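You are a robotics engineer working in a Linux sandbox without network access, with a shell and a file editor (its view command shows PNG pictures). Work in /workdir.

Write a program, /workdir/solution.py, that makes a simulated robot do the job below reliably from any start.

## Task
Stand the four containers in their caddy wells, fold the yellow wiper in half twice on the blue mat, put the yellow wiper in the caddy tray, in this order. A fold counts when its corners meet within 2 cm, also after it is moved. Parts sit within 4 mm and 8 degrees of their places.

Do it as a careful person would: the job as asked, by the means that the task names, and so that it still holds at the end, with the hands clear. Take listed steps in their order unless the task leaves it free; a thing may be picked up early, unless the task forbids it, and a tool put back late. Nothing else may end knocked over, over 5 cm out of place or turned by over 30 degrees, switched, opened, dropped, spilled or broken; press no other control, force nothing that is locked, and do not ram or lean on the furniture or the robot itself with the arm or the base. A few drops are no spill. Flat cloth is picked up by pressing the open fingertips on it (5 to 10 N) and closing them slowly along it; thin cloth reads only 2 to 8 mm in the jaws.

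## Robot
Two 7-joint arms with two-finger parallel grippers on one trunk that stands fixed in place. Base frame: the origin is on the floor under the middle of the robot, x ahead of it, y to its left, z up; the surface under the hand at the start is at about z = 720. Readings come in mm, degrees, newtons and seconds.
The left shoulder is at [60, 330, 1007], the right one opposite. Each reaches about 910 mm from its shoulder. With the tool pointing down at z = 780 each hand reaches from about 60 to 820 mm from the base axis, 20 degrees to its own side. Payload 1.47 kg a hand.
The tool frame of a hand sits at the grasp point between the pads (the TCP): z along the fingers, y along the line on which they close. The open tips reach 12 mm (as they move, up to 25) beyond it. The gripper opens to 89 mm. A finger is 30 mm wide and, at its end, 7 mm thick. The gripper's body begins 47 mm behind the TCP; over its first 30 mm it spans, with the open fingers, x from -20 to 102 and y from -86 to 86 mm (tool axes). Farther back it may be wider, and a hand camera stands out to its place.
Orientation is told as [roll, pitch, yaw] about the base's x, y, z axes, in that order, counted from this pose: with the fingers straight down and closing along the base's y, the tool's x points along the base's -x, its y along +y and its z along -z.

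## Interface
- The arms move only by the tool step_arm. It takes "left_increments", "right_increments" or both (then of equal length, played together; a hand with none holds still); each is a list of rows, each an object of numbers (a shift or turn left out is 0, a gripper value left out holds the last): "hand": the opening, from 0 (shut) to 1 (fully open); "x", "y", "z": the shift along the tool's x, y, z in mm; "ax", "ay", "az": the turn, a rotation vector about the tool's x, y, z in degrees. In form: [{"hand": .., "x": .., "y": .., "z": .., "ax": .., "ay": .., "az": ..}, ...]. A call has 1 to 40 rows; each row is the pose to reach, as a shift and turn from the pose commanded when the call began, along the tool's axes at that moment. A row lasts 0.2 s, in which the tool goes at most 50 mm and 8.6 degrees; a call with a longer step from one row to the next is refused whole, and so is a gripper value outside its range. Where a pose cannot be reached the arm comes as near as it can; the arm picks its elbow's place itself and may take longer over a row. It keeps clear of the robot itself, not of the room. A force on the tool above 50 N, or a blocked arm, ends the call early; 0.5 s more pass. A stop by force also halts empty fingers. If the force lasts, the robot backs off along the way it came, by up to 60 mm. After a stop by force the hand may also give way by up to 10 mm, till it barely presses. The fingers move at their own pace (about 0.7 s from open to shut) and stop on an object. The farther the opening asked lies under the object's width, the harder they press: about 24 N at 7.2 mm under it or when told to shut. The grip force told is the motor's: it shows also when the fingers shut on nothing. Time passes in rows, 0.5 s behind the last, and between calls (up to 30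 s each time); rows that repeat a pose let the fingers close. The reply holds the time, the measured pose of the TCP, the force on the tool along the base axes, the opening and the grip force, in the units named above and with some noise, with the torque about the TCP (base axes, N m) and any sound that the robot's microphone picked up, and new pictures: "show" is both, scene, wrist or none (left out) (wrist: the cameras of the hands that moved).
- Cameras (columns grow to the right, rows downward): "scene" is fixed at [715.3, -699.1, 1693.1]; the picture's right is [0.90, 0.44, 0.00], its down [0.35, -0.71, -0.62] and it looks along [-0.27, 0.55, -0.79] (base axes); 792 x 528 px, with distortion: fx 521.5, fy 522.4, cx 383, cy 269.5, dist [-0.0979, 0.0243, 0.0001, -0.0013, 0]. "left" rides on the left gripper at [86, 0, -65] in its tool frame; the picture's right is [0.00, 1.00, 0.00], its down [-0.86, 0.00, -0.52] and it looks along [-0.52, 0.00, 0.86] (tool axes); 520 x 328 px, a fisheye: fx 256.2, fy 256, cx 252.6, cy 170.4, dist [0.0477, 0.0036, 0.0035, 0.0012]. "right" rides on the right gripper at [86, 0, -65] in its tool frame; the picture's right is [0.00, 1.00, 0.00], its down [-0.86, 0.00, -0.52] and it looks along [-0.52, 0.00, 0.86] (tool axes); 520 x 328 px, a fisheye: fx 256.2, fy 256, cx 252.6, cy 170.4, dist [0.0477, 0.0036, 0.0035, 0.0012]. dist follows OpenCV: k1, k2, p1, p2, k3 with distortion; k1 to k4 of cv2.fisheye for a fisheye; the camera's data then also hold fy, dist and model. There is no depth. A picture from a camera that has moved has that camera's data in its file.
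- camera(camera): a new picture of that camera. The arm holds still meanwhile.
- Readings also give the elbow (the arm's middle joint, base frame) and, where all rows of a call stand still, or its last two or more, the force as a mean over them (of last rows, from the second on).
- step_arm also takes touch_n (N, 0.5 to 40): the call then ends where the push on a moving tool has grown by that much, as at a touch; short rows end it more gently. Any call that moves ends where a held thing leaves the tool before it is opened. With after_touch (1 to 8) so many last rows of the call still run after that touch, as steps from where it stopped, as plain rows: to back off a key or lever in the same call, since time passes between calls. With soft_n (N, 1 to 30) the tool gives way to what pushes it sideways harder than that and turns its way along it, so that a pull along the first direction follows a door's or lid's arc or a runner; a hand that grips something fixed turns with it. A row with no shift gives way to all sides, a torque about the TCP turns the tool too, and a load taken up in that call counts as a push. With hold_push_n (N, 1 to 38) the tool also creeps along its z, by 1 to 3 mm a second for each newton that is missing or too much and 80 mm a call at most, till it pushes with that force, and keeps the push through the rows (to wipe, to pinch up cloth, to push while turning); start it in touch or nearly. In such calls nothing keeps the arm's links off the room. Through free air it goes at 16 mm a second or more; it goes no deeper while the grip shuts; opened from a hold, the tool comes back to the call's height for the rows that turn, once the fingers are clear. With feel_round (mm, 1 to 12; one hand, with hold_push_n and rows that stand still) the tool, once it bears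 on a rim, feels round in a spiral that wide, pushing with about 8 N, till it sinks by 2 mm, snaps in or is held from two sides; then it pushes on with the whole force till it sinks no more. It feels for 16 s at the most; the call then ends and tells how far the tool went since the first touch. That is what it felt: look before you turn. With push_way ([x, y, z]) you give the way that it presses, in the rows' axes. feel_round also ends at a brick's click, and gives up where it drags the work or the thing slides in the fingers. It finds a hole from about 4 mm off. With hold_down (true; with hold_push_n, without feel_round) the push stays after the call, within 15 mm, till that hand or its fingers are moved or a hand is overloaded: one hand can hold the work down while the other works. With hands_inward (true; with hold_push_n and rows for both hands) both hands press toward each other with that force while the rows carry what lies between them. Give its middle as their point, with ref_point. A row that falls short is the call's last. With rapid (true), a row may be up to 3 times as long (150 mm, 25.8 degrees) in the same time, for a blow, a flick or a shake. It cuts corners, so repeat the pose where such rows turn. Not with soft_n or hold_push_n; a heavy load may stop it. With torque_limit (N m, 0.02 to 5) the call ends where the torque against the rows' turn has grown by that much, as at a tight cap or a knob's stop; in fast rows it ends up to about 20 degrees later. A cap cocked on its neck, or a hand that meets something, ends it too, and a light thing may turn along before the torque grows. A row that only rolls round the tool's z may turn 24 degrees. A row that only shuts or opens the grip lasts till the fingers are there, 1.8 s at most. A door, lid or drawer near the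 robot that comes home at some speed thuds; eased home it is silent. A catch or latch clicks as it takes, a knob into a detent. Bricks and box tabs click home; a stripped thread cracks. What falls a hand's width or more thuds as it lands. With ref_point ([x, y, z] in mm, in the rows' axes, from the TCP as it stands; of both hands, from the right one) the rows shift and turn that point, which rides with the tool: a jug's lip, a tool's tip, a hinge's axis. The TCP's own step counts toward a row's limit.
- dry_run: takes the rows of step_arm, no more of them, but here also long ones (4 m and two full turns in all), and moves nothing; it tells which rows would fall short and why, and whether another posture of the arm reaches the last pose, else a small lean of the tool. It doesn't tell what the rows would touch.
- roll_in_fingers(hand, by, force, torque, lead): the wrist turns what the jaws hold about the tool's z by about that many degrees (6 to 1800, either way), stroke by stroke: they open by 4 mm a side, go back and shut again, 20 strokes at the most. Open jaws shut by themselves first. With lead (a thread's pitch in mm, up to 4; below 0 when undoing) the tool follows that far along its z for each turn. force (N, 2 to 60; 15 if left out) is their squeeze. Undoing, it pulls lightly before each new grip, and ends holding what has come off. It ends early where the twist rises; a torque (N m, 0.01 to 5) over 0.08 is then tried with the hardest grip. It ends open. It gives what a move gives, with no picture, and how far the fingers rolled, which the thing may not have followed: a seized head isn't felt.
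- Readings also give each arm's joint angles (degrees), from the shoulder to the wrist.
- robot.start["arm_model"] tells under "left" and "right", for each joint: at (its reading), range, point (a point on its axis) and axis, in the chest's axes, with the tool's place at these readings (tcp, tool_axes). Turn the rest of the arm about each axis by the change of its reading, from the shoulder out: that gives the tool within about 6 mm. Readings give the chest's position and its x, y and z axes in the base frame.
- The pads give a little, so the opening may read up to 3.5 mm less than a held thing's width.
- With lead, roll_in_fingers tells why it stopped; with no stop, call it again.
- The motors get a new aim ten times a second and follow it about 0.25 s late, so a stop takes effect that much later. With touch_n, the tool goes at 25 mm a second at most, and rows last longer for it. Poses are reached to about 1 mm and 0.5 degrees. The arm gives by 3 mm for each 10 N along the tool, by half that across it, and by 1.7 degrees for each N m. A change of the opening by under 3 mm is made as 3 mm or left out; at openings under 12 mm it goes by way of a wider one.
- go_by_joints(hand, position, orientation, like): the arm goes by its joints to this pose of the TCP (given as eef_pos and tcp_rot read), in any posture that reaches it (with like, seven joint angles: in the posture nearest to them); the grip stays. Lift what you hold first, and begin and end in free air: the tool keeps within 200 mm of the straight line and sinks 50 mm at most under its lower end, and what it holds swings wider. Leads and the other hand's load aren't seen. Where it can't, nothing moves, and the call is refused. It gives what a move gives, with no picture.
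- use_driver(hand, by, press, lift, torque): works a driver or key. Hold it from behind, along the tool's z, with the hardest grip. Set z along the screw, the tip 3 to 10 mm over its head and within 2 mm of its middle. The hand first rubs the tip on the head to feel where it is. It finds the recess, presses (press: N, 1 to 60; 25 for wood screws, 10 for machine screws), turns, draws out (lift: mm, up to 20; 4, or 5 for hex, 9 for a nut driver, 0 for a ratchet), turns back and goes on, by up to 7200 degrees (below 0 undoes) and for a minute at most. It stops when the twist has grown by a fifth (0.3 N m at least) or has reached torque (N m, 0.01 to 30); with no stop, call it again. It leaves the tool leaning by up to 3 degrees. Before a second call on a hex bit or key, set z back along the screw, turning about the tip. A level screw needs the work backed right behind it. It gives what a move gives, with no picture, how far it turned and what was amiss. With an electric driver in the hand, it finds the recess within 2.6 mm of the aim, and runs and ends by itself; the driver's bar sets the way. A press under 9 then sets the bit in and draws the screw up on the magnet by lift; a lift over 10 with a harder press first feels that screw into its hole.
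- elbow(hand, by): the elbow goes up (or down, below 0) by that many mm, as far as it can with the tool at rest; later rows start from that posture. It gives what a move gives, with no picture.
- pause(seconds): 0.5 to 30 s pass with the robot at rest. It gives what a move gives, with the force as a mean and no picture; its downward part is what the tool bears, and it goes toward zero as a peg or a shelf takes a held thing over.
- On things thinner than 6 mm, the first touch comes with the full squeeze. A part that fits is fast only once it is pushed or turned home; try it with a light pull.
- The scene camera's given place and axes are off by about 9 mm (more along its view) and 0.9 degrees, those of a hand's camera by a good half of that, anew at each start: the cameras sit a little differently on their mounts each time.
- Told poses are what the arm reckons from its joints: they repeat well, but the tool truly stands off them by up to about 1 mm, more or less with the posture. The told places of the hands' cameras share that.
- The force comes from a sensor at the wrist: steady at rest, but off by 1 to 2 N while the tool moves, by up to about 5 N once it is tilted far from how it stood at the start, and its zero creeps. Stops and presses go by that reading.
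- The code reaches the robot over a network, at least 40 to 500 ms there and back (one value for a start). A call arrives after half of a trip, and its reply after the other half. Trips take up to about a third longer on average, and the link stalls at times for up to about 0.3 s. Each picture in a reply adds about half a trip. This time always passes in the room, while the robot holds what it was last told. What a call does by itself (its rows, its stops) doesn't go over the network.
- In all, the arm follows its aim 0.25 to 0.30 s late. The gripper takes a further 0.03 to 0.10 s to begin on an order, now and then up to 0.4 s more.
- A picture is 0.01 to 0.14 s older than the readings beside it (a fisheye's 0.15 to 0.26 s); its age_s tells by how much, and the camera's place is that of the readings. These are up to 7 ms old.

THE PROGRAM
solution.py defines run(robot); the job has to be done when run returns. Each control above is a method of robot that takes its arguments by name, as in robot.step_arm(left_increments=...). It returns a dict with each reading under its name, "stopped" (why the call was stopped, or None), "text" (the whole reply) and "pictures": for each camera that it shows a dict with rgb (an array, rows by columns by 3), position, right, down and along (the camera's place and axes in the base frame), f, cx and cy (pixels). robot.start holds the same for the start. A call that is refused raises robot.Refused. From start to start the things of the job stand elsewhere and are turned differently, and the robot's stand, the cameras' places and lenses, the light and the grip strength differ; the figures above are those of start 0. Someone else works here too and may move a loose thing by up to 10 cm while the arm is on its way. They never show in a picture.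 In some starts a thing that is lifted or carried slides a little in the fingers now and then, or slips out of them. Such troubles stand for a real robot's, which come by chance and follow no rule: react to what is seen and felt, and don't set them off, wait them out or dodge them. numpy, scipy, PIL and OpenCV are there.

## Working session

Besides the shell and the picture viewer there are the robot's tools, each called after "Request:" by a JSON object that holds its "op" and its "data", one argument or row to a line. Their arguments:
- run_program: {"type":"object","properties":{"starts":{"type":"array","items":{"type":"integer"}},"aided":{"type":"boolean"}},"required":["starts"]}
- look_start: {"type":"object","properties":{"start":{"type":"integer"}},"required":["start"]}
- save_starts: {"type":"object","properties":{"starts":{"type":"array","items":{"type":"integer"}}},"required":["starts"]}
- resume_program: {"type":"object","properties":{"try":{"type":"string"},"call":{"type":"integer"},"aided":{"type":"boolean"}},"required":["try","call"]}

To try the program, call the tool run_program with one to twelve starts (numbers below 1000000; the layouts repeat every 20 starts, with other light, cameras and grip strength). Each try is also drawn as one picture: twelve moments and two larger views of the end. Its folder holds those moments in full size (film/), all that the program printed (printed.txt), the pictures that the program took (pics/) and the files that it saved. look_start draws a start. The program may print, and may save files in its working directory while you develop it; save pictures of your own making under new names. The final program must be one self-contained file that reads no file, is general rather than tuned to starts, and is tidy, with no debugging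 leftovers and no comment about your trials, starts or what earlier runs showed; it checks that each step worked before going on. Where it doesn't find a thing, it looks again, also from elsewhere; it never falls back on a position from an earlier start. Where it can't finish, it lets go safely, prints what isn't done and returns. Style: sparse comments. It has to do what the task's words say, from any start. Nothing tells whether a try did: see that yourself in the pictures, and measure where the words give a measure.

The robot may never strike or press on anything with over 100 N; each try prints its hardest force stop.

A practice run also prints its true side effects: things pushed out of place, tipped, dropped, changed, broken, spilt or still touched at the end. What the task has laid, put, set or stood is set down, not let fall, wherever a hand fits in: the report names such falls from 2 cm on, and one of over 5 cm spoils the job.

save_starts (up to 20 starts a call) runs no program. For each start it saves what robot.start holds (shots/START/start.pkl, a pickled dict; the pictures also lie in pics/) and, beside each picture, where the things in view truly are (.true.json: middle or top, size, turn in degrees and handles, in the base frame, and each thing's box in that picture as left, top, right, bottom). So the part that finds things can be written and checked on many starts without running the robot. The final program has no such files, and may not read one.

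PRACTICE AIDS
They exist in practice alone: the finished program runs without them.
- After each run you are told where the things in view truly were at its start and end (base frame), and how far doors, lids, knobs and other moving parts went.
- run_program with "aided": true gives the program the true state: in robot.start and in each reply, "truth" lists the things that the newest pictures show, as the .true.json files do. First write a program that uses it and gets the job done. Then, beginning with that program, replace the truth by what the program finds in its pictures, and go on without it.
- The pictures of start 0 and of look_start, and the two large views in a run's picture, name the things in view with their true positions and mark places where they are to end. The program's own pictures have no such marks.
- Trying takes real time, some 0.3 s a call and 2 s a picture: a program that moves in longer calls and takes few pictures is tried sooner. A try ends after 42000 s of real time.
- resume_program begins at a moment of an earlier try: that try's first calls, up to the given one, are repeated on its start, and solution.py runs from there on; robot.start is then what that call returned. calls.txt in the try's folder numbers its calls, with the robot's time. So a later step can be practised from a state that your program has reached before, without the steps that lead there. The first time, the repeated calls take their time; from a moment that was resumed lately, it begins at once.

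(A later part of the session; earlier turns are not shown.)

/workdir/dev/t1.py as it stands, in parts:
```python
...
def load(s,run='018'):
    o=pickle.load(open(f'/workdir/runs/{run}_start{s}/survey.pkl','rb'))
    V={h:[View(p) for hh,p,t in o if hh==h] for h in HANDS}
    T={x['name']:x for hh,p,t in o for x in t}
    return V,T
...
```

```bash
cd /workdir && cat runs/033_start4/log.txt | cut -c1-200; python3 - <<'E'
import pickle,glob,cv2,numpy as np
ims=[pickle.load(open(f,'rb'))[0]['rgb'][...,::-1] for f in sorted(glob.glob('runs/033*/v*.pkl'))[:3]]
cv2.imwrite('dev/m.png',np.hstack(ims))
E
```

```text
  T start [[588, -48, 721], [291, -47, 722], [291, 250, 721], [584, 245, 723]] sides [297, 297, 293, 293] diag [421, 414] 1.00 wall 2
probe 44 0 widths [2.3, 2.3] len 293.04 297.00 left 117.48 -119.49 diff -2.01 right 120.49 -120.49 diff 0.01
  T after [[525, -49, 721], [288, -46, 722], [286, 247, 721], [518, 246, 723]] sides [237, 293, 232, 295] diag [380, 372] 0.79 wall 90
probe 44 4 widths [11.6, 11.6] len 232.00 237.02 left 99.98 -96.97 diff 3.01 right 104.49 -95.50 diff 9.00
  T after [[535, -39, 721], [292, -46, 722], [285, 246, 721], [529, 238, 721]] sides [243, 292, 244, 277] diag [379, 370] 0.81 wall 155
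probe 44 -4 widths [2.9, 3.2] len 244.13 243.10 left 104.11 -89.84 diff 14.27 right 106.37 -88.60 diff 17.77
  T after [[539, -47, 721], [289, -44, 722], [287, 246, 721], [537, 242, 721]] sides [250, 290, 250, 289] diag [386, 379] 0.84 wall 251
probe 38 0 widths [2.9, 2.9] len 250.03 250.02 left 104.00 -105.96 diff -1.96 right 106.97 -107.01 diff -0.03
  T after [[537, -53, 721], [279, -45, 722], [278, 248, 721], [546, 238, 721]] sides [258, 293, 268, 291] diag [397, 389] 0.89 wall 341
probe 50 0 widths [2.3, 3.2] len 268.19 258.12 left 102.99 -107.09 diff -4.10 right 108.02 -106.03 diff 1.99
  T after [[539, -26, 721], [273, -41, 722], [280, 251, 721], [486, 264, 723]] sides [266, 292, 206, 295] diag [379, 372] 0.81 wall 439
probe 44 8 widths [6.1, 7.2] len 206.41 266.42 left 74.02 -92.93 diff -18.91 right 104.92 -116.26 diff -11.33
  T after [[538, -24, 721], [281, -39, 722], [291, 259, 721], [493, 260, 721]] sides [257, 298, 202, 288] diag [376, 367] 0.79 wall 515
probe 56 0 widths [7.5, 9.6] len 202.00 257.44 left 73.90 -66.55 diff 7.35 right 95.36 -95.42 diff -0.06
  T after [[527, -29, 721], [292, -27, 722], [315, 262, 721], [499, 258, 721]] sides [235, 290, 184, 288] diag [360, 352] 0.71 wall 588
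  T v3 end [[527, -29, 721], [292, -27, 722], [315, 262, 721], [499, 258, 721]] sides [235, 290, 184, 288] diag [360, 352] 0.71 wall 595
```

View /workdir/dev/m.png

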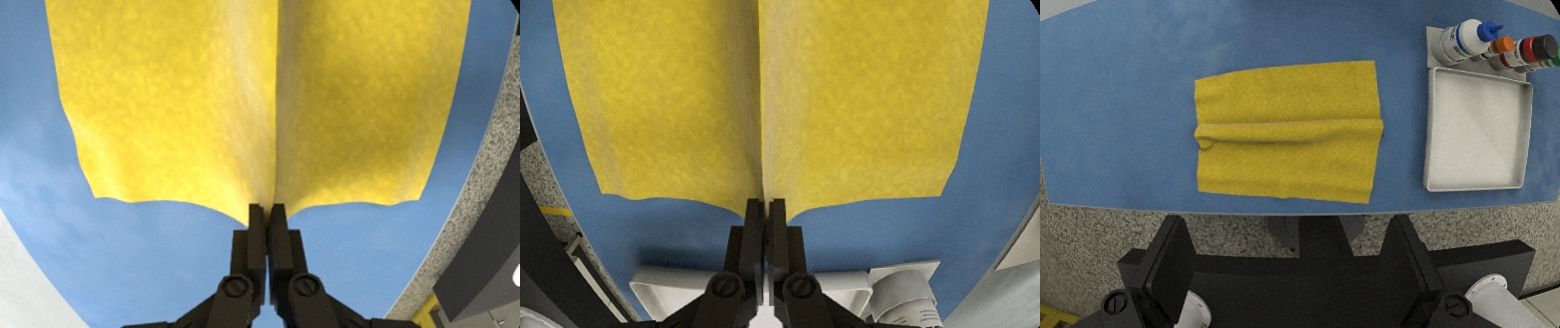

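```bash
cd /workdir; ls; ls src dev runs; cat mk.sh; wc -l src/*.py dev/*.py
```

```text
__pycache__
dev
mk.sh
pics
runs
shots
solution.py
src
start0
dev:
L.py
cm.py
dbg.py
e1.py
e10.py
e11.py
e12.py
e13.py
e14.py
e2.py
e3.py
e4.py
e5.py
e6.py
e7.py
e8.py
e9.py
geo.py
lib0.py
m.png
m1.py
m2.py
m3.py
mont.py
pm.py
s1.py
sheet.py
sheet_left_0.png
sheet_left_10.png
sheet_right_0.png
sheet_right_10.png
sheet_scene_0.png
sheet_scene_12.png
sheet_scene_16.png
sheet_scene_4.png
sheet_scene_8.png
t1.py
t2.py
t3.py
t4.py
t_sag.py
vm.py
x1.py
x2.py

runs:
002_start0
003_start5
004_start5
005_start5
006_start5
007_start5
008_start5
009_start5
010_start5
011_start5
012_start7
013_start5
014_start5
015_start5
016_start5
017_start5
018_start0
018_start13
018_start14
018_start2
018_start6
018_start7
019_start0
019_start6
020_start0
021_start1
021_start13
021_start17
021_start19
021_start2
021_start6
022_start1
022_start13
022_start14
022_start4
022_start5
022_start6
023_start13
024_start5
025_start5
026_start5
027_start5
028_start6
029_start6
030_start6
031_start4
032_start4
033_start4

src:
p1_base.py
p2_vision.py
p3_bench.py
p4_cloth.py
#!/bin/sh
cd /workdir; cat src/p*.py dev/dbg.py "$@" > solution.py; python3 -m py_compile solution.py
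   223 src/p1_base.py
   367 src/p2_vision.py
   511 src/p3_bench.py
   329 src/p4_cloth.py
     8 dev/L.py
    14 dev/cm.py
    64 dev/dbg.py
    19 dev/e1.py
    21 dev/e10.py
    30 dev/e11.py
    30 dev/e12.py
    20 dev/e13.py
    31 dev/e14.py
    28 dev/e2.py
    25 dev/e3.py
    14 dev/e4.py
    39 dev/e5.py
    24 dev/e6.py
    22 dev/e7.py
    19 dev/e8.py
    14 dev/e9.py
    20 dev/geo.py
   204 dev/lib0.py
     6 dev/m1.py
    14 dev/m2.py
     8 dev/m3.py
    13 dev/mont.py
     9 dev/pm.py
    21 dev/s1.py
    23 dev/sheet.py
    22 dev/t1.py
    39 dev/t2.py
    23 dev/t3.py
    13 dev/t4.py
    12 dev/t_sag.py
    10 dev/vm.py
    24 dev/x1.py
    30 dev/x2.py
  2343 total
```

```bash
cd /workdir; cat src/p1_base.py
```

```text
"""Stand four containers in their wells, fold the wiper twice and put it in the tray.

Lengths are in mm, angles in degrees, all in the base frame.
"""
import itertools
from collections import namedtuple

import cv2
import numpy as np
from scipy import ndimage
from scipy.optimize import least_squares, minimize
from scipy.spatial.transform import Rotation

HANDS = ("left", "right")
SIDE = {"left": 1, "right": -1}
SHOULDER = {"left": np.array([60.0, 330.0, 1007.0]), "right": np.array([60.0, -330.0, 1007.0])}
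ARM_SPAN, WRIST_BACK, WRIST_SIDE = 649.0, 247.0, 76.0
CAMERA_MOUNT = np.array([86.0, 0.0, -65.0])
JAW_SPAN = 89.0
MAT_Z, MAT_DEPTH = 720.0, 410.0
VIEW_PITCH = 19.0

# A tool pose: yaw 0 has the camera on the robot's side, pitch tips the fingers toward the camera, roll sideways.
Pose = namedtuple("Pose", "x y z yaw pitch roll", defaults=(0.0, 0.0))


class Trouble(Exception):
    """A step did not work and may be tried again."""


def heading(angle):
    return np.array([np.cos(np.radians(angle)), np.sin(np.radians(angle))])


def bearing(v):
    return np.degrees(np.arctan2(v[1], v[0]))


def wrap(angle, period=360.0):
    return (angle + period / 2) % period - period / 2


def norm(v):
    return np.linalg.norm(v, axis=-1)


def unit(v):
    return v / max(norm(v), 1e-9)


def lift(xy, z):
    xy = np.asarray(xy, float)
    return np.concatenate([xy, np.broadcast_to(z, xy.shape[:-1])[..., None]], -1)


def tool_axes(yaw, pitch=0.0, roll=0.0):
    return Rotation.from_euler("xyz", [roll, pitch, yaw], degrees=True).as_matrix() @ np.diag([-1.0, 1.0, -1.0])


def azimuth(hand, xy):
    return bearing(np.asarray(xy[:2]) - SHOULDER[hand][:2])


def wrist_turn(hand, pose):
    """Turn of the last joint from its middle, which has the camera pointing away from the shoulder."""
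    return wrap(pose.yaw - azimuth(hand, pose) - 180)


def reach_margin(hand, pose):
    along = tool_axes(*pose[3:])[:, 2]
    q = np.array(pose[:3]) - WRIST_BACK * along - SHOULDER[hand]
    span = np.hypot(q @ along, norm(q - (q @ along) * along) - WRIST_SIDE)
    return min(ARM_SPAN - span, span - 170)


def reachable(hand, pose, margin=12.0, turn=155.0):
    return reach_margin(hand, pose) > margin and abs(wrist_turn(hand, pose)) < turn


def view_pose(xy, height, yaw, pitch=VIEW_PITCH):
    """The pose that puts the hand's camera this high over a point of the mat."""
    return Pose(*(lift(xy, MAT_Z + height) - tool_axes(yaw, pitch) @ CAMERA_MOUNT), yaw, pitch)


class View:
    """A fisheye picture with its camera; `mount` corrects the camera's told place and axes."""

    def __init__(self, picture, mount=np.zeros(6)):
        self.picture = picture
        self.rgb = np.asarray(picture["rgb"], np.float32)
        self.remount(mount)

    def remount(self, mount):
        told = np.array([self.picture[k] for k in ("right", "down", "along")], float).T
        self.origin = np.array(self.picture["position"], float) + told @ mount[:3]
        self.axes = told @ Rotation.from_rotvec(mount[3:], degrees=True).as_matrix()

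    def _radius(self, t):
        k, s = self.picture["dist"], t * t
        return t * (1 + s * (k[0] + s * (k[1] + s * (k[2] + s * k[3]))))

    def project(self, points):
        c, q = self.picture, (np.asarray(points, float) - self.origin) @ self.axes
        r = np.maximum(np.hypot(q[..., 0], q[..., 1]), 1e-9)
        scale = self._radius(np.arctan2(r, q[..., 2])) / r
        return q[..., :2] * scale[..., None] * [c["f"], c["fy"]] + [c["cx"], c["cy"]]

    def rays(self, pixels):
        c = self.picture
        q = (np.asarray(pixels, float) - [c["cx"], c["cy"]]) / [c["f"], c["fy"]]
        r = np.maximum(norm(q), 1e-9)
        grid = np.linspace(0, 1.5, 600)
        t = np.interp(r, self._radius(grid), grid)
        return lift(q * (np.sin(t) / r)[..., None], np.cos(t)) @ self.axes.T

    def on_plane(self, pixels, z):
        d = self.rays(pixels)
        return self.origin[:2] + d[..., :2] * ((z - self.origin[2]) / np.minimum(d[..., 2], -1e-3))[..., None]

    def sees(self, points, border):
        uv = self.project(points)
        return np.all((uv > border) & (uv < np.array(self.rgb.shape[1::-1]) - border), -1)

    def sample(self, image, points):
        """The image's values at these points of the room, zero outside the picture."""
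        uv = self.project(points)
        count = uv.size // 2
        padded = np.zeros((-(-count // 512) * 512, 2), np.float32)
        padded[:count] = uv.reshape(-1, 2)
        out = cv2.remap(image, padded.reshape(-1, 512, 2), None, cv2.INTER_LINEAR)
        return out.reshape((-1,) + image.shape[2:])[:count].reshape(uv.shape[:-1] + image.shape[2:])


class Arms:
    """Straight moves in the base frame, for one hand or both."""

    def __init__(self, robot):
        self.robot = robot
        self.state = robot.start

    def read(self, hand, name):
        return np.array(self.state[f"{hand}_{name}"], float)

    def frame(self, hand):
        roll, pitch, yaw = self.read(hand, "tcp_rot")
        return self.read(hand, "eef_pos"), tool_axes(yaw, pitch, roll)

    def pose(self, hand):
        """The measured pose, its yaw counted the way that the wrist is wound."""
        position, (roll, pitch, yaw) = self.read(hand, "eef_pos"), self.read(hand, "tcp_rot")
        wound = azimuth(hand, position) + 180 + SIDE[hand] * self.read(hand, "joint angles")[6]
        return Pose(*position, wound + wrap(yaw - wound), pitch, roll)

    def width(self, hand):
        return float(self.read(hand, "grip_width"))

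    def rows(self, hand, poses, opening=None):
        position, axes = self.frame(hand)
        rows = []
        for pose in poses:
            shift = axes.T @ (np.array(pose[:3]) - position)
            turn = Rotation.from_matrix(axes.T @ tool_axes(*pose[3:])).as_rotvec(degrees=True)
            rows.append(dict(zip(("x", "y", "z", "ax", "ay", "az"), map(float, [*shift, *turn]))))
            if opening is not None:
                rows[-1]["hand"] = float(np.clip(opening / JAW_SPAN, 0, 1))
        return rows

    def send(self, rows, **options):
        self.state = self.robot.step_arm(**{f"{h}_increments": r for h, r in rows.items()}, **options)
        return self.state["stopped"]

    def play(self, tracks, opening=None, **options):
        for first in range(0, len(next(iter(tracks.values()))), 40):
            stopped = self.send({h: self.rows(h, t[first:first + 40], opening) for h, t in tracks.items()}, **options)
            if stopped:
                return stopped
        return None

    def move(self, goals, speed=200.0, opening=None, rest=0, **options):
        """Go straight to the goals, turning the wrists the way round that keeps off their stops."""
        legs, steps = {}, 1
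        for hand, goal in goals.items():
            start = np.array(self.pose(hand))
            end = np.array(goal._replace(yaw=azimuth(hand, goal) + 180 + wrist_turn(hand, goal)))
            legs[hand] = start, end
            steps = max(steps, norm(end[:3] - start[:3]) / (0.2 * speed), norm(end[3:] - start[3:]) / 8)
        shares = np.r_[np.linspace(0, 1, int(np.ceil(steps)) + 1)[1:], np.ones(rest)]
        return self.play({h: [Pose(*(a + (b - a) * s)) for s in shares] for h, (a, b) in legs.items()},
                         opening, **options)

    def go(self, goals, **options):
        stopped = self.move(goals, **options)
        short = [h for h, goal in goals.items() if norm(self.read(h, "eef_pos") - goal[:3]) > 8]
        if stopped or short:
            raise Trouble(f"a move ended early ({stopped or 'out of reach'})")

    def rise(self, hands, z, **options):
        low = {h: self.pose(h)._replace(z=z) for h in hands if self.pose(h).z < z - 2}
        if low:
            self.move(low, **options)

    def grip(self, hands, opening):
        return self.send({h: [{"hand": float(np.clip(opening / JAW_SPAN, 0, 1))}] for h in hands})

    def feel_down(self, hand, z, force=4.0, speed=12.0):
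        """Lower the hand to z or to a touch; tells whether it touched."""
        return bool(self.move({hand: self.pose(hand)._replace(z=z)}, speed=speed, touch_n=force))

    def park(self, hands):
        """Bring the hands to their own sides, with the elbows up."""
        homes = {h: Pose(380.0, 550.0 if h == "left" else -480.0, 1020.0, 180.0) for h in hands}
        away = [h for h in hands if norm(self.read(h, "eef_pos") - homes[h][:3]) > 10]
        self.rise(away, 930.0)
        if away:
            self.move({h: homes[h] for h in away}, speed=240)
        for hand in away:
            if abs(self.read(hand, "joint angles")[2]) > 35:
                like = [-SIDE[hand] * azimuth(hand, homes[hand]), -20, 0, 125, 0, 75, 0]
                try:
                    self.state = self.robot.go_by_joints(hand=hand, position=list(homes[hand][:3]),
                                                         orientation=[0, 0, 180], like=[float(a) for a in like])
                except self.robot.Refused:
                    pass
```

```bash
cd /workdir; cat src/p4_cloth.py
```

```text
# ---------------------------------------------------------------- the wiper

PINCH_OPENINGS, PINCH_BACK, PINCH_IN = (44.0, 53.0, 62.0), 27.0, 14.0
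ONE_LAYER = 3.3
TOUCH_Z = 750.0
LAY_YAWS = (90, 270, 30, 180, 135, 225)

# Two hands on a line that runs from the right to the left one. `left` and `right` are their yaws counted from that
# line, so that 0 and 180 have the cameras face each other; `lean` tips the fingers across the line.
Pair = namedtuple("Pair", "x y line gap z left right lean", defaults=(0.0, 180.0, 0.0))


def pair_poses(pair):
    poses = {}
    for hand in HANDS:
        turn = getattr(pair, hand)
        spot = np.array(pair[:2]) + SIDE[hand] * pair.gap / 2 * heading(pair.line)
        poses[hand] = Pose(*spot, pair.z, pair.line + turn, 0.0, -pair.lean * np.cos(np.radians(turn)))
    return poses


def shifted(pair, ahead, **changes):
    """The pair, moved across its line."""
    x, y = np.array(pair[:2]) + ahead * heading(pair.line - 90)
    return pair._replace(x=x, y=y, **changes)


class Wiper:
    """Looks at the wiper and handles it with one hand or both."""

    def __init__(self, bench):
        self.bench, self.arms = bench, bench.arms
        self.spot = bench.heap.mean(0) if len(bench.heap) else np.array([bench.middle, 0.0])
        self.near_edge = bench.middle - MAT_DEPTH / 2
        self.lane = max(0.0, bench.caddy[1] + 340)
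        bench.heap = np.zeros((0, 2))

    def look(self, tag="", hands=HANDS, height=400):
        """The wiper's outline, from over its middle."""
        for attempt in range(4):
            options = [(h, view_pose(self.spot, height + 15 * attempt, yaw)) for h in hands for yaw in (180, 150, 210)]
            hand, pose = max(options, key=lambda o: min(reach_margin(*o), 40) - 0.1 * abs(o[1].yaw - 180) - SIDE[o[0]])
            self.make_room([h for h in hands if h != hand], self.spot[1])
            outline = Outline(self.bench.look_from({hand: pose})[hand], self.spot, self.near_edge)
            shift, self.spot = norm(outline.middle - self.spot), outline.middle
            show(tag, outline, self)  #D
            if outline.whole and shift < 90:
                break
        return outline

    def make_room(self, hands, y):
        """Take these hands well to their own sides of y."""
        aside = {h: self.arms.pose(h)._replace(x=400, y=y + 350 * SIDE[h], z=980, pitch=0, roll=0) for h in hands
                 if SIDE[h] * (self.arms.pose(h).y - y) < 330}
        self.arms.rise(aside, TRAVEL_Z)
        if aside:
            self.arms.move({h: p._replace(yaw=azimuth(h, p) + 180 + np.clip(wrist_turn(h, p), -110, 110))
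                            for h, p in aside.items()}, speed=240)

    def held(self, hand):
        return 0.9 < self.arms.width(hand) < 30

    def can_pinch(self, hand, pose):
        bench = self.bench
        return (reachable(hand, pose) and reachable(hand, pose._replace(z=880.0)) and pose.x > self.near_edge + 10
                and bench.clearance([pose], PINCH_OPENINGS[0], bench.obstacles())[0] > 5)

    def pinch(self, poses, openings=PINCH_OPENINGS):
        """Press the open fingertips on the cloth and shut them along it, wider where that gathered nothing."""
        arms = self.arms
        arms.rise(poses, 880.0)
        arms.go({h: p._replace(z=880.0) for h, p in poses.items()}, opening=openings[0], speed=240)
        for opening in openings:
            arms.go({h: p._replace(z=775.0) for h, p in poses.items()}, opening=opening)
            arms.move({h: p._replace(z=TOUCH_Z + 2) for h, p in poses.items()}, speed=80)
            ramp = [opening] * 4 + list(np.arange(opening - 9, 13, -9)) + [0.0]
            arms.send({h: [{"hand": float(w / JAW_SPAN)} for w in ramp] for h in poses}, hold_push_n=7)
            note("  pinch", opening, {h: (arms.width(h), float(arms.read(h, "gripper_force")), float(arms.pose(h).z)) for h in poses})  #D
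            poses = {h: p for h, p in poses.items() if not self.held(h)}
            if not poses:
                return
        raise Trouble("the fingers gathered no cloth")

    def release(self, hands, opening=40.0):
        self.arms.grip(hands, opening)
        self.arms.rise(hands, 860.0)

    def let_go(self):
        """Draw whatever is still held down onto the mat and open the hands."""
        arms = self.arms
        holding = [h for h in HANDS if self.held(h)]
        free = [h for h in HANDS if h not in holding]
        if free:
            self.release(free)
        if holding:
            poses = {h: arms.pose(h) for h in holding}
            middle = np.mean([p[:3] for p in poses.values()], 0)
            shift = np.array([min(self.bench.middle, 540), self.lane + 120]) - middle[:2]
            shift = shift * min(1, (middle[2] - TOUCH_Z) / max(norm(shift), 1))
            self.make_room(free, middle[1] + shift[1] / 2)
            arms.move({h: Pose(*(p[:2] + shift), TOUCH_Z + 10, p.yaw) for h, p in poses.items()}, speed=110)
            self.spot = middle[:2] + shift / 2
            self.release(holding, 49)

    def pair(self):
        left, right = (self.arms.pose(h) for h in HANDS)
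        middle, across = (np.array(left[:3]) + right[:3]) / 2, np.array(left[:2]) - right[:2]
        line = wrap(bearing(across) - 90) + 90
        return Pair(*middle[:2], line, norm(across), middle[2], left.yaw - line, right.yaw - line)

    def sweep(self, pairs, speed=110.0):
        """Move both hands through these places, holding the wiper."""
        tracks = {h: [] for h in HANDS}
        for a, b in zip(np.array(pairs), np.array(pairs[1:])):
            way = Pair(*(b - a))
            turn = max(abs(way.line + way.left), abs(way.line + way.right), abs(way.line)) + abs(way.lean)
            steps = int(np.ceil(max(norm([way.x, way.y, way.gap, way.z]) / (0.2 * speed), turn / 6, 1)))
            for share in np.linspace(0, 1, steps + 1)[1:]:
                for hand, pose in pair_poses(Pair(*(a + (b - a) * share))).items():
                    tracks[hand].append(pose)
        stopped = self.arms.play(tracks)
        if stopped or not all(self.held(h) for h in HANDS):
            raise Trouble(f"the wiper slipped out ({stopped})")
        if any(norm(self.arms.read(h, "eef_pos") - tracks[h][-1][:3]) > 10 for h in HANDS):
            raise Trouble("the hands fell short")

    def leaned(self, pair):
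        """The pair, with the fingers leaned outward as far as the arms need to reach it."""
        for lean in (0, 10, 20, 30):
            if all(reachable(h, p, 15, 175) for h, p in pair_poses(pair._replace(lean=lean)).items()):
                break
        return pair._replace(lean=lean)


class Spreading:
    """Lays the wiper out flat: one hand finds a corner, the other a neighbouring one, and both draw it onto the mat."""

    def __init__(self, wiper):
        self.wiper, self.arms, self.bench = wiper, wiper.arms, wiper.bench
        self.lay_yaws = itertools.cycle(LAY_YAWS)
        self.last_held = None
        self.last_area = 0.0

    def stretch(self, pair):
        """Draw the hands apart till the cloth between them is taut."""
        def pull():
            return (self.arms.read("right", "force") - self.arms.read("left", "force"))[:2] @ heading(pair.line) / 2
        slack = pull()
        while pull() - slack < 0.9 and pair.gap < 385:
            wider = pair._replace(gap=pair.gap + (12 if pair.gap < 240 or pair.gap > 290 else 6))
            self.wiper.sweep([pair, wider], 50)
            pair = wider
        note("  stretch", pair.gap, pull(), slack)  #D
        return pair._replace(gap=pair.gap - 4)

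    def hang_and_lay(self, way):
        """Let the wiper hang taut from both hands, then draw it onto the mat, this way along x."""
        wiper, arms = self.wiper, self.arms
        centre = min(self.bench.middle - 10, wiper.near_edge + 175)
        arms.move({h: arms.pose(h)._replace(z=800.0) for h in HANDS}, speed=100)
        start = wiper.pair()
        hang = Pair(np.clip(start.x, 330, 520), wiper.lane, 90, np.clip(start.gap - 4, 228, 250), 1055,
                    180 * (start.left > 90))
        wiper.sweep([start, start._replace(z=900.0, gap=hang.gap), hang], 140)
        hang = self.stretch(hang)
        peek("hang")  #D
        top = wiper.leaned(hang._replace(x=centre - way * 185, z=1030))
        low = hang._replace(x=centre + way * 105, z=775)
        wiper.sweep([hang, top, shifted(low, -way * 22), low, shifted(low, -way * 5, z=TOUCH_Z)])
        arms.send({h: [{"hand": 0.0}] * 4 for h in HANDS}, hold_push_n=3)
        rows, shares = {}, np.linspace(0, 1, 7)[1:]
        for hand in HANDS:
            here = arms.pose(hand)
            rows[hand] = arms.rows(hand, [here._replace(x=here.x + way * 26 * s) for s in shares])
            for row, share in zip(rows[hand], shares):
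                row["hand"] = float(max(0.15, 0.55 * share))
        arms.send(rows, hold_push_n=3)
        arms.rise(HANDS, 860.0)
        wiper.spot = np.array([centre, wiper.lane])

    @staticmethod
    def corner_pose(corner, toward):
        """The pinch at a corner that gathers a pleat along the edge which leads in this direction."""
        k = np.argmax(corner.legs @ toward)
        along = corner.legs[k]
        inward = heading(bearing(along) + (90, -90)[k])
        slant = corner.legs[1 - k] @ along / max(corner.legs[1 - k] @ inward, 0.4)
        spot = corner.tip + PINCH_BACK * inward + (PINCH_IN + PINCH_BACK * np.clip(slant, 0, 1)) * along
        return Pose(*spot, TOUCH_Z, bearing(along) + 180)

    def edge_pinches(self, outline):
        """The best pinches at both ends of one edge, with the way along x that their tips will point."""
        best = None
        for left, right in itertools.permutations(outline.corners()[:6], 2):
            span = left.tip - right.tip
            k = np.argmax(right.legs @ span)
            aligned = min(right.legs[k] @ unit(span), -left.legs[1 - k] @ unit(span))
            poses = {"left": self.corner_pose(left, -span), "right": self.corner_pose(right, span)}
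            score = min(left.quality, right.quality, 0.6) - max(abs(norm(span) - CLOTH) - 5, 0) / 100 - 5 * (1 - aligned)
            if score > 0.15 and norm(span) > 255 and abs(wrap(bearing(span) - 90)) < 100:
                score += 0.3 * unit(span)[1]
                if self.last_held is not None:
                    score += norm((left.tip + right.tip) / 2 - self.last_held) / 1500
                if all(self.wiper.can_pinch(h, p) for h, p in poses.items()) and (best is None or score > best[0]):
                    best = score, poses, (1, -1)[k]
        note("  edge", best and (round(best[0], 2), best[2]))  #D
        return best and best[1:]

    def take_corner(self, outline):
        """Pinch the cleanest corner with the left hand, rather not the one that it held last."""
        wiper = self.wiper
        options = [(c.quality, self.corner_pose(c, leg)) for c in outline.corners() for leg in c.legs]
        options = [(q + (0 if self.last_held is None else norm(p[:2] - self.last_held) / 600)
                    - abs(wrist_turn("left", p)) / 5000, p) for q, p in options if wiper.can_pinch("left", p)]
        if not options:
            raise Trouble("no corner of the wiper can be taken")
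        quality, pose = max(options, key=lambda o: o[0])
        note("  single", quality, np.array(pose))  #D
        wiper.make_room(["right"], min(pose.y, -100))
        wiper.pinch({"left": pose})
        self.arms.go({"left": pose._replace(z=900.0)}, speed=140)

    def draw_out(self, yaw):
        """Let the wiper hang from the left hand and draw it out to the left; gives the place of the held corner."""
        wiper = self.wiper
        x, y = min(self.bench.middle - 10, 535), max(-100, self.bench.caddy[1] + 160)
        top = Pose(min(x, 470), y + 10, 1115, yaw)
        wiper.make_room(["right"], y)
        for pose in (top, top._replace(y=y + 25, z=1085), Pose(x, y + 230, 925, yaw), Pose(x, y + 390, 790, yaw)):
            self.arms.go({"left": pose}, speed=150)
        if not wiper.held("left"):
            raise Trouble("the wiper slipped out")
        wiper.spot = np.array([x, y + 170])
        return np.array([x, y + 390])

    def neighbour(self, outline, held):
        """The pinch at a bare corner whose edge leads to the held one, with the way that its tip will point."""
        best = None
        for corner in outline.corners():
            span = held - corner.tip
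            k = np.argmax(corner.legs @ span)
            score = corner.quality - 2 * max(0.93 - corner.legs[k] @ unit(span), 0)
            pose = self.corner_pose(corner, span)
            if 170 < norm(span) < 285 and score > (best[0] if best else 0.4) and self.wiper.can_pinch("right", pose):
                best = score, pose, (1, -1)[k]
        note("  neighbour", best and (round(best[0], 2), np.array(best[1]), best[2]))  #D
        return best and best[1:]

    def by_one_corner(self, outline):
        wiper, arms = self.wiper, self.arms
        self.take_corner(outline)
        for _ in range(3 if arms.width("left") < ONE_LAYER else 1):
            held = self.draw_out(next(self.lay_yaws))
            found = self.neighbour(wiper.look("kite", ["right"]), held)
            if found:
                pose, way = found
                if norm(pose[:2] - held) < 225:
                    arms.move({"left": arms.pose("left")._replace(yaw=max(arms.pose("left").yaw, 230))})
                wiper.pinch({"right": pose})
                if arms.width("right") < ONE_LAYER:
                    return self.hang_and_lay(way)
                wiper.release(["right"])
        arms.move({"left": arms.pose("left")._replace(z=TOUCH_Z + 2)})
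        wiper.release(["left"], 49)

    def step(self, outline):
        """One round of spreading; where the last one left a hem as it was, the wiper is laid on its other face."""
        pinches = self.edge_pinches(outline)
        stuck = pinches and abs(outline.area - self.last_area) < 0.02 * CLOTH ** 2
        self.last_area = outline.area if pinches and not stuck else 0.0
        note("  area", outline.area / CLOTH ** 2, "stuck" if stuck else "")  #D
        if pinches:
            self.wiper.pinch(pinches[0])
            self.hang_and_lay(-pinches[1] if stuck else pinches[1])
        else:
            self.by_one_corner(outline)
        self.last_held = np.array(self.wiper.pair()[:2] if self.arms.pose("right").z < 870 else self.arms.pose("left")[:2])


class Folding:
    """Folds the wiper in half by lifting it at both ends of the fold line and laying the halves down together."""

    def __init__(self, wiper):
        self.wiper, self.arms, self.bench = wiper, wiper.arms, wiper.bench

    @staticmethod
    def square(outline):
        """The corners of the wiper if it lies flat: far right, far left, near left and near right."""
        tips = np.array([c.tip for c in outline.corners()[:4] if c.quality > 0.3])
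        if len(tips) < 4:
            return None
        tips = tips[np.argsort(wrap(bearing((tips - tips.mean(0)).T) - 90))]
        sides = norm(tips - np.roll(tips, -1, 0))
        note("  square", tips.round().tolist(), sides, norm(tips[:2] - tips[2:]), outline.area / CLOTH ** 2)  #D
        return tips if np.all(np.abs(sides - CLOTH + 1) < 9) and outline.area > 0.95 * CLOTH ** 2 else None

    def fold(self, take, way, goal, opening=49.0, back=0.0, run=165.0, end_z=754.0, release=35.0):
        """Pinch along the pair's line and lay both halves down so that the fold ends at the goal."""
        wiper = self.wiper
        wiper.pinch(pair_poses(take), (opening, opening + 9))
        hang = take._replace(z=TOUCH_Z + CLOTH / 2 + 5)
        wiper.sweep([take, hang], 80)
        peek("fold hang")  #D
        top = shifted(goal, -way * run, z=hang.z)
        wiper.sweep([hang, top, goal._replace(z=end_z)], 80)
        peek("fold laid")  #D
        wiper.release(HANDS, release)
        wiper.spot = np.array(shifted(goal, -way * CLOTH / 4)[:2])

    def first(self, tips, way=1, shift=0.0, **options):
        left, right = (tips[1] + tips[2]) / 2, (tips[0] + tips[3]) / 2
        take = shifted(Pair(*(left + right) / 2, bearing(left - right), norm(left - right) - 2 * PINCH_IN, TOUCH_Z), shift)
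        centre = max(450, self.wiper.near_edge + 105)
        self.fold(take, way, take._replace(x=centre + way * 62, y=self.wiper.lane, line=90), **options)

    def strip(self, outline):
        """The middle, direction, length and width of the folded wiper."""
        middle, turn = outline.box()
        reach = np.array([np.median(outline.extent(middle, turn + a, np.linspace(-50, 50, 11))) for a in (0, 90, 180, 270)])
        middle = middle + turned((reach[:2] - reach[2:]) / 2, turn)
        note("  strip", middle, turn, reach[:2] + reach[2:])  #D
        return middle, turn, reach[:2] + reach[2:]

    def second(self, outline, shift=0.0, **options):
        middle, turn, size = self.strip(outline)
        take = shifted(Pair(*middle, turn, max(size[0] - 2 * PINCH_IN, 120), TOUCH_Z, 180, 0), shift)
        self.fold(take, 1, take._replace(y=max(-40, self.bench.caddy[1] + 230), line=0), **options)
```

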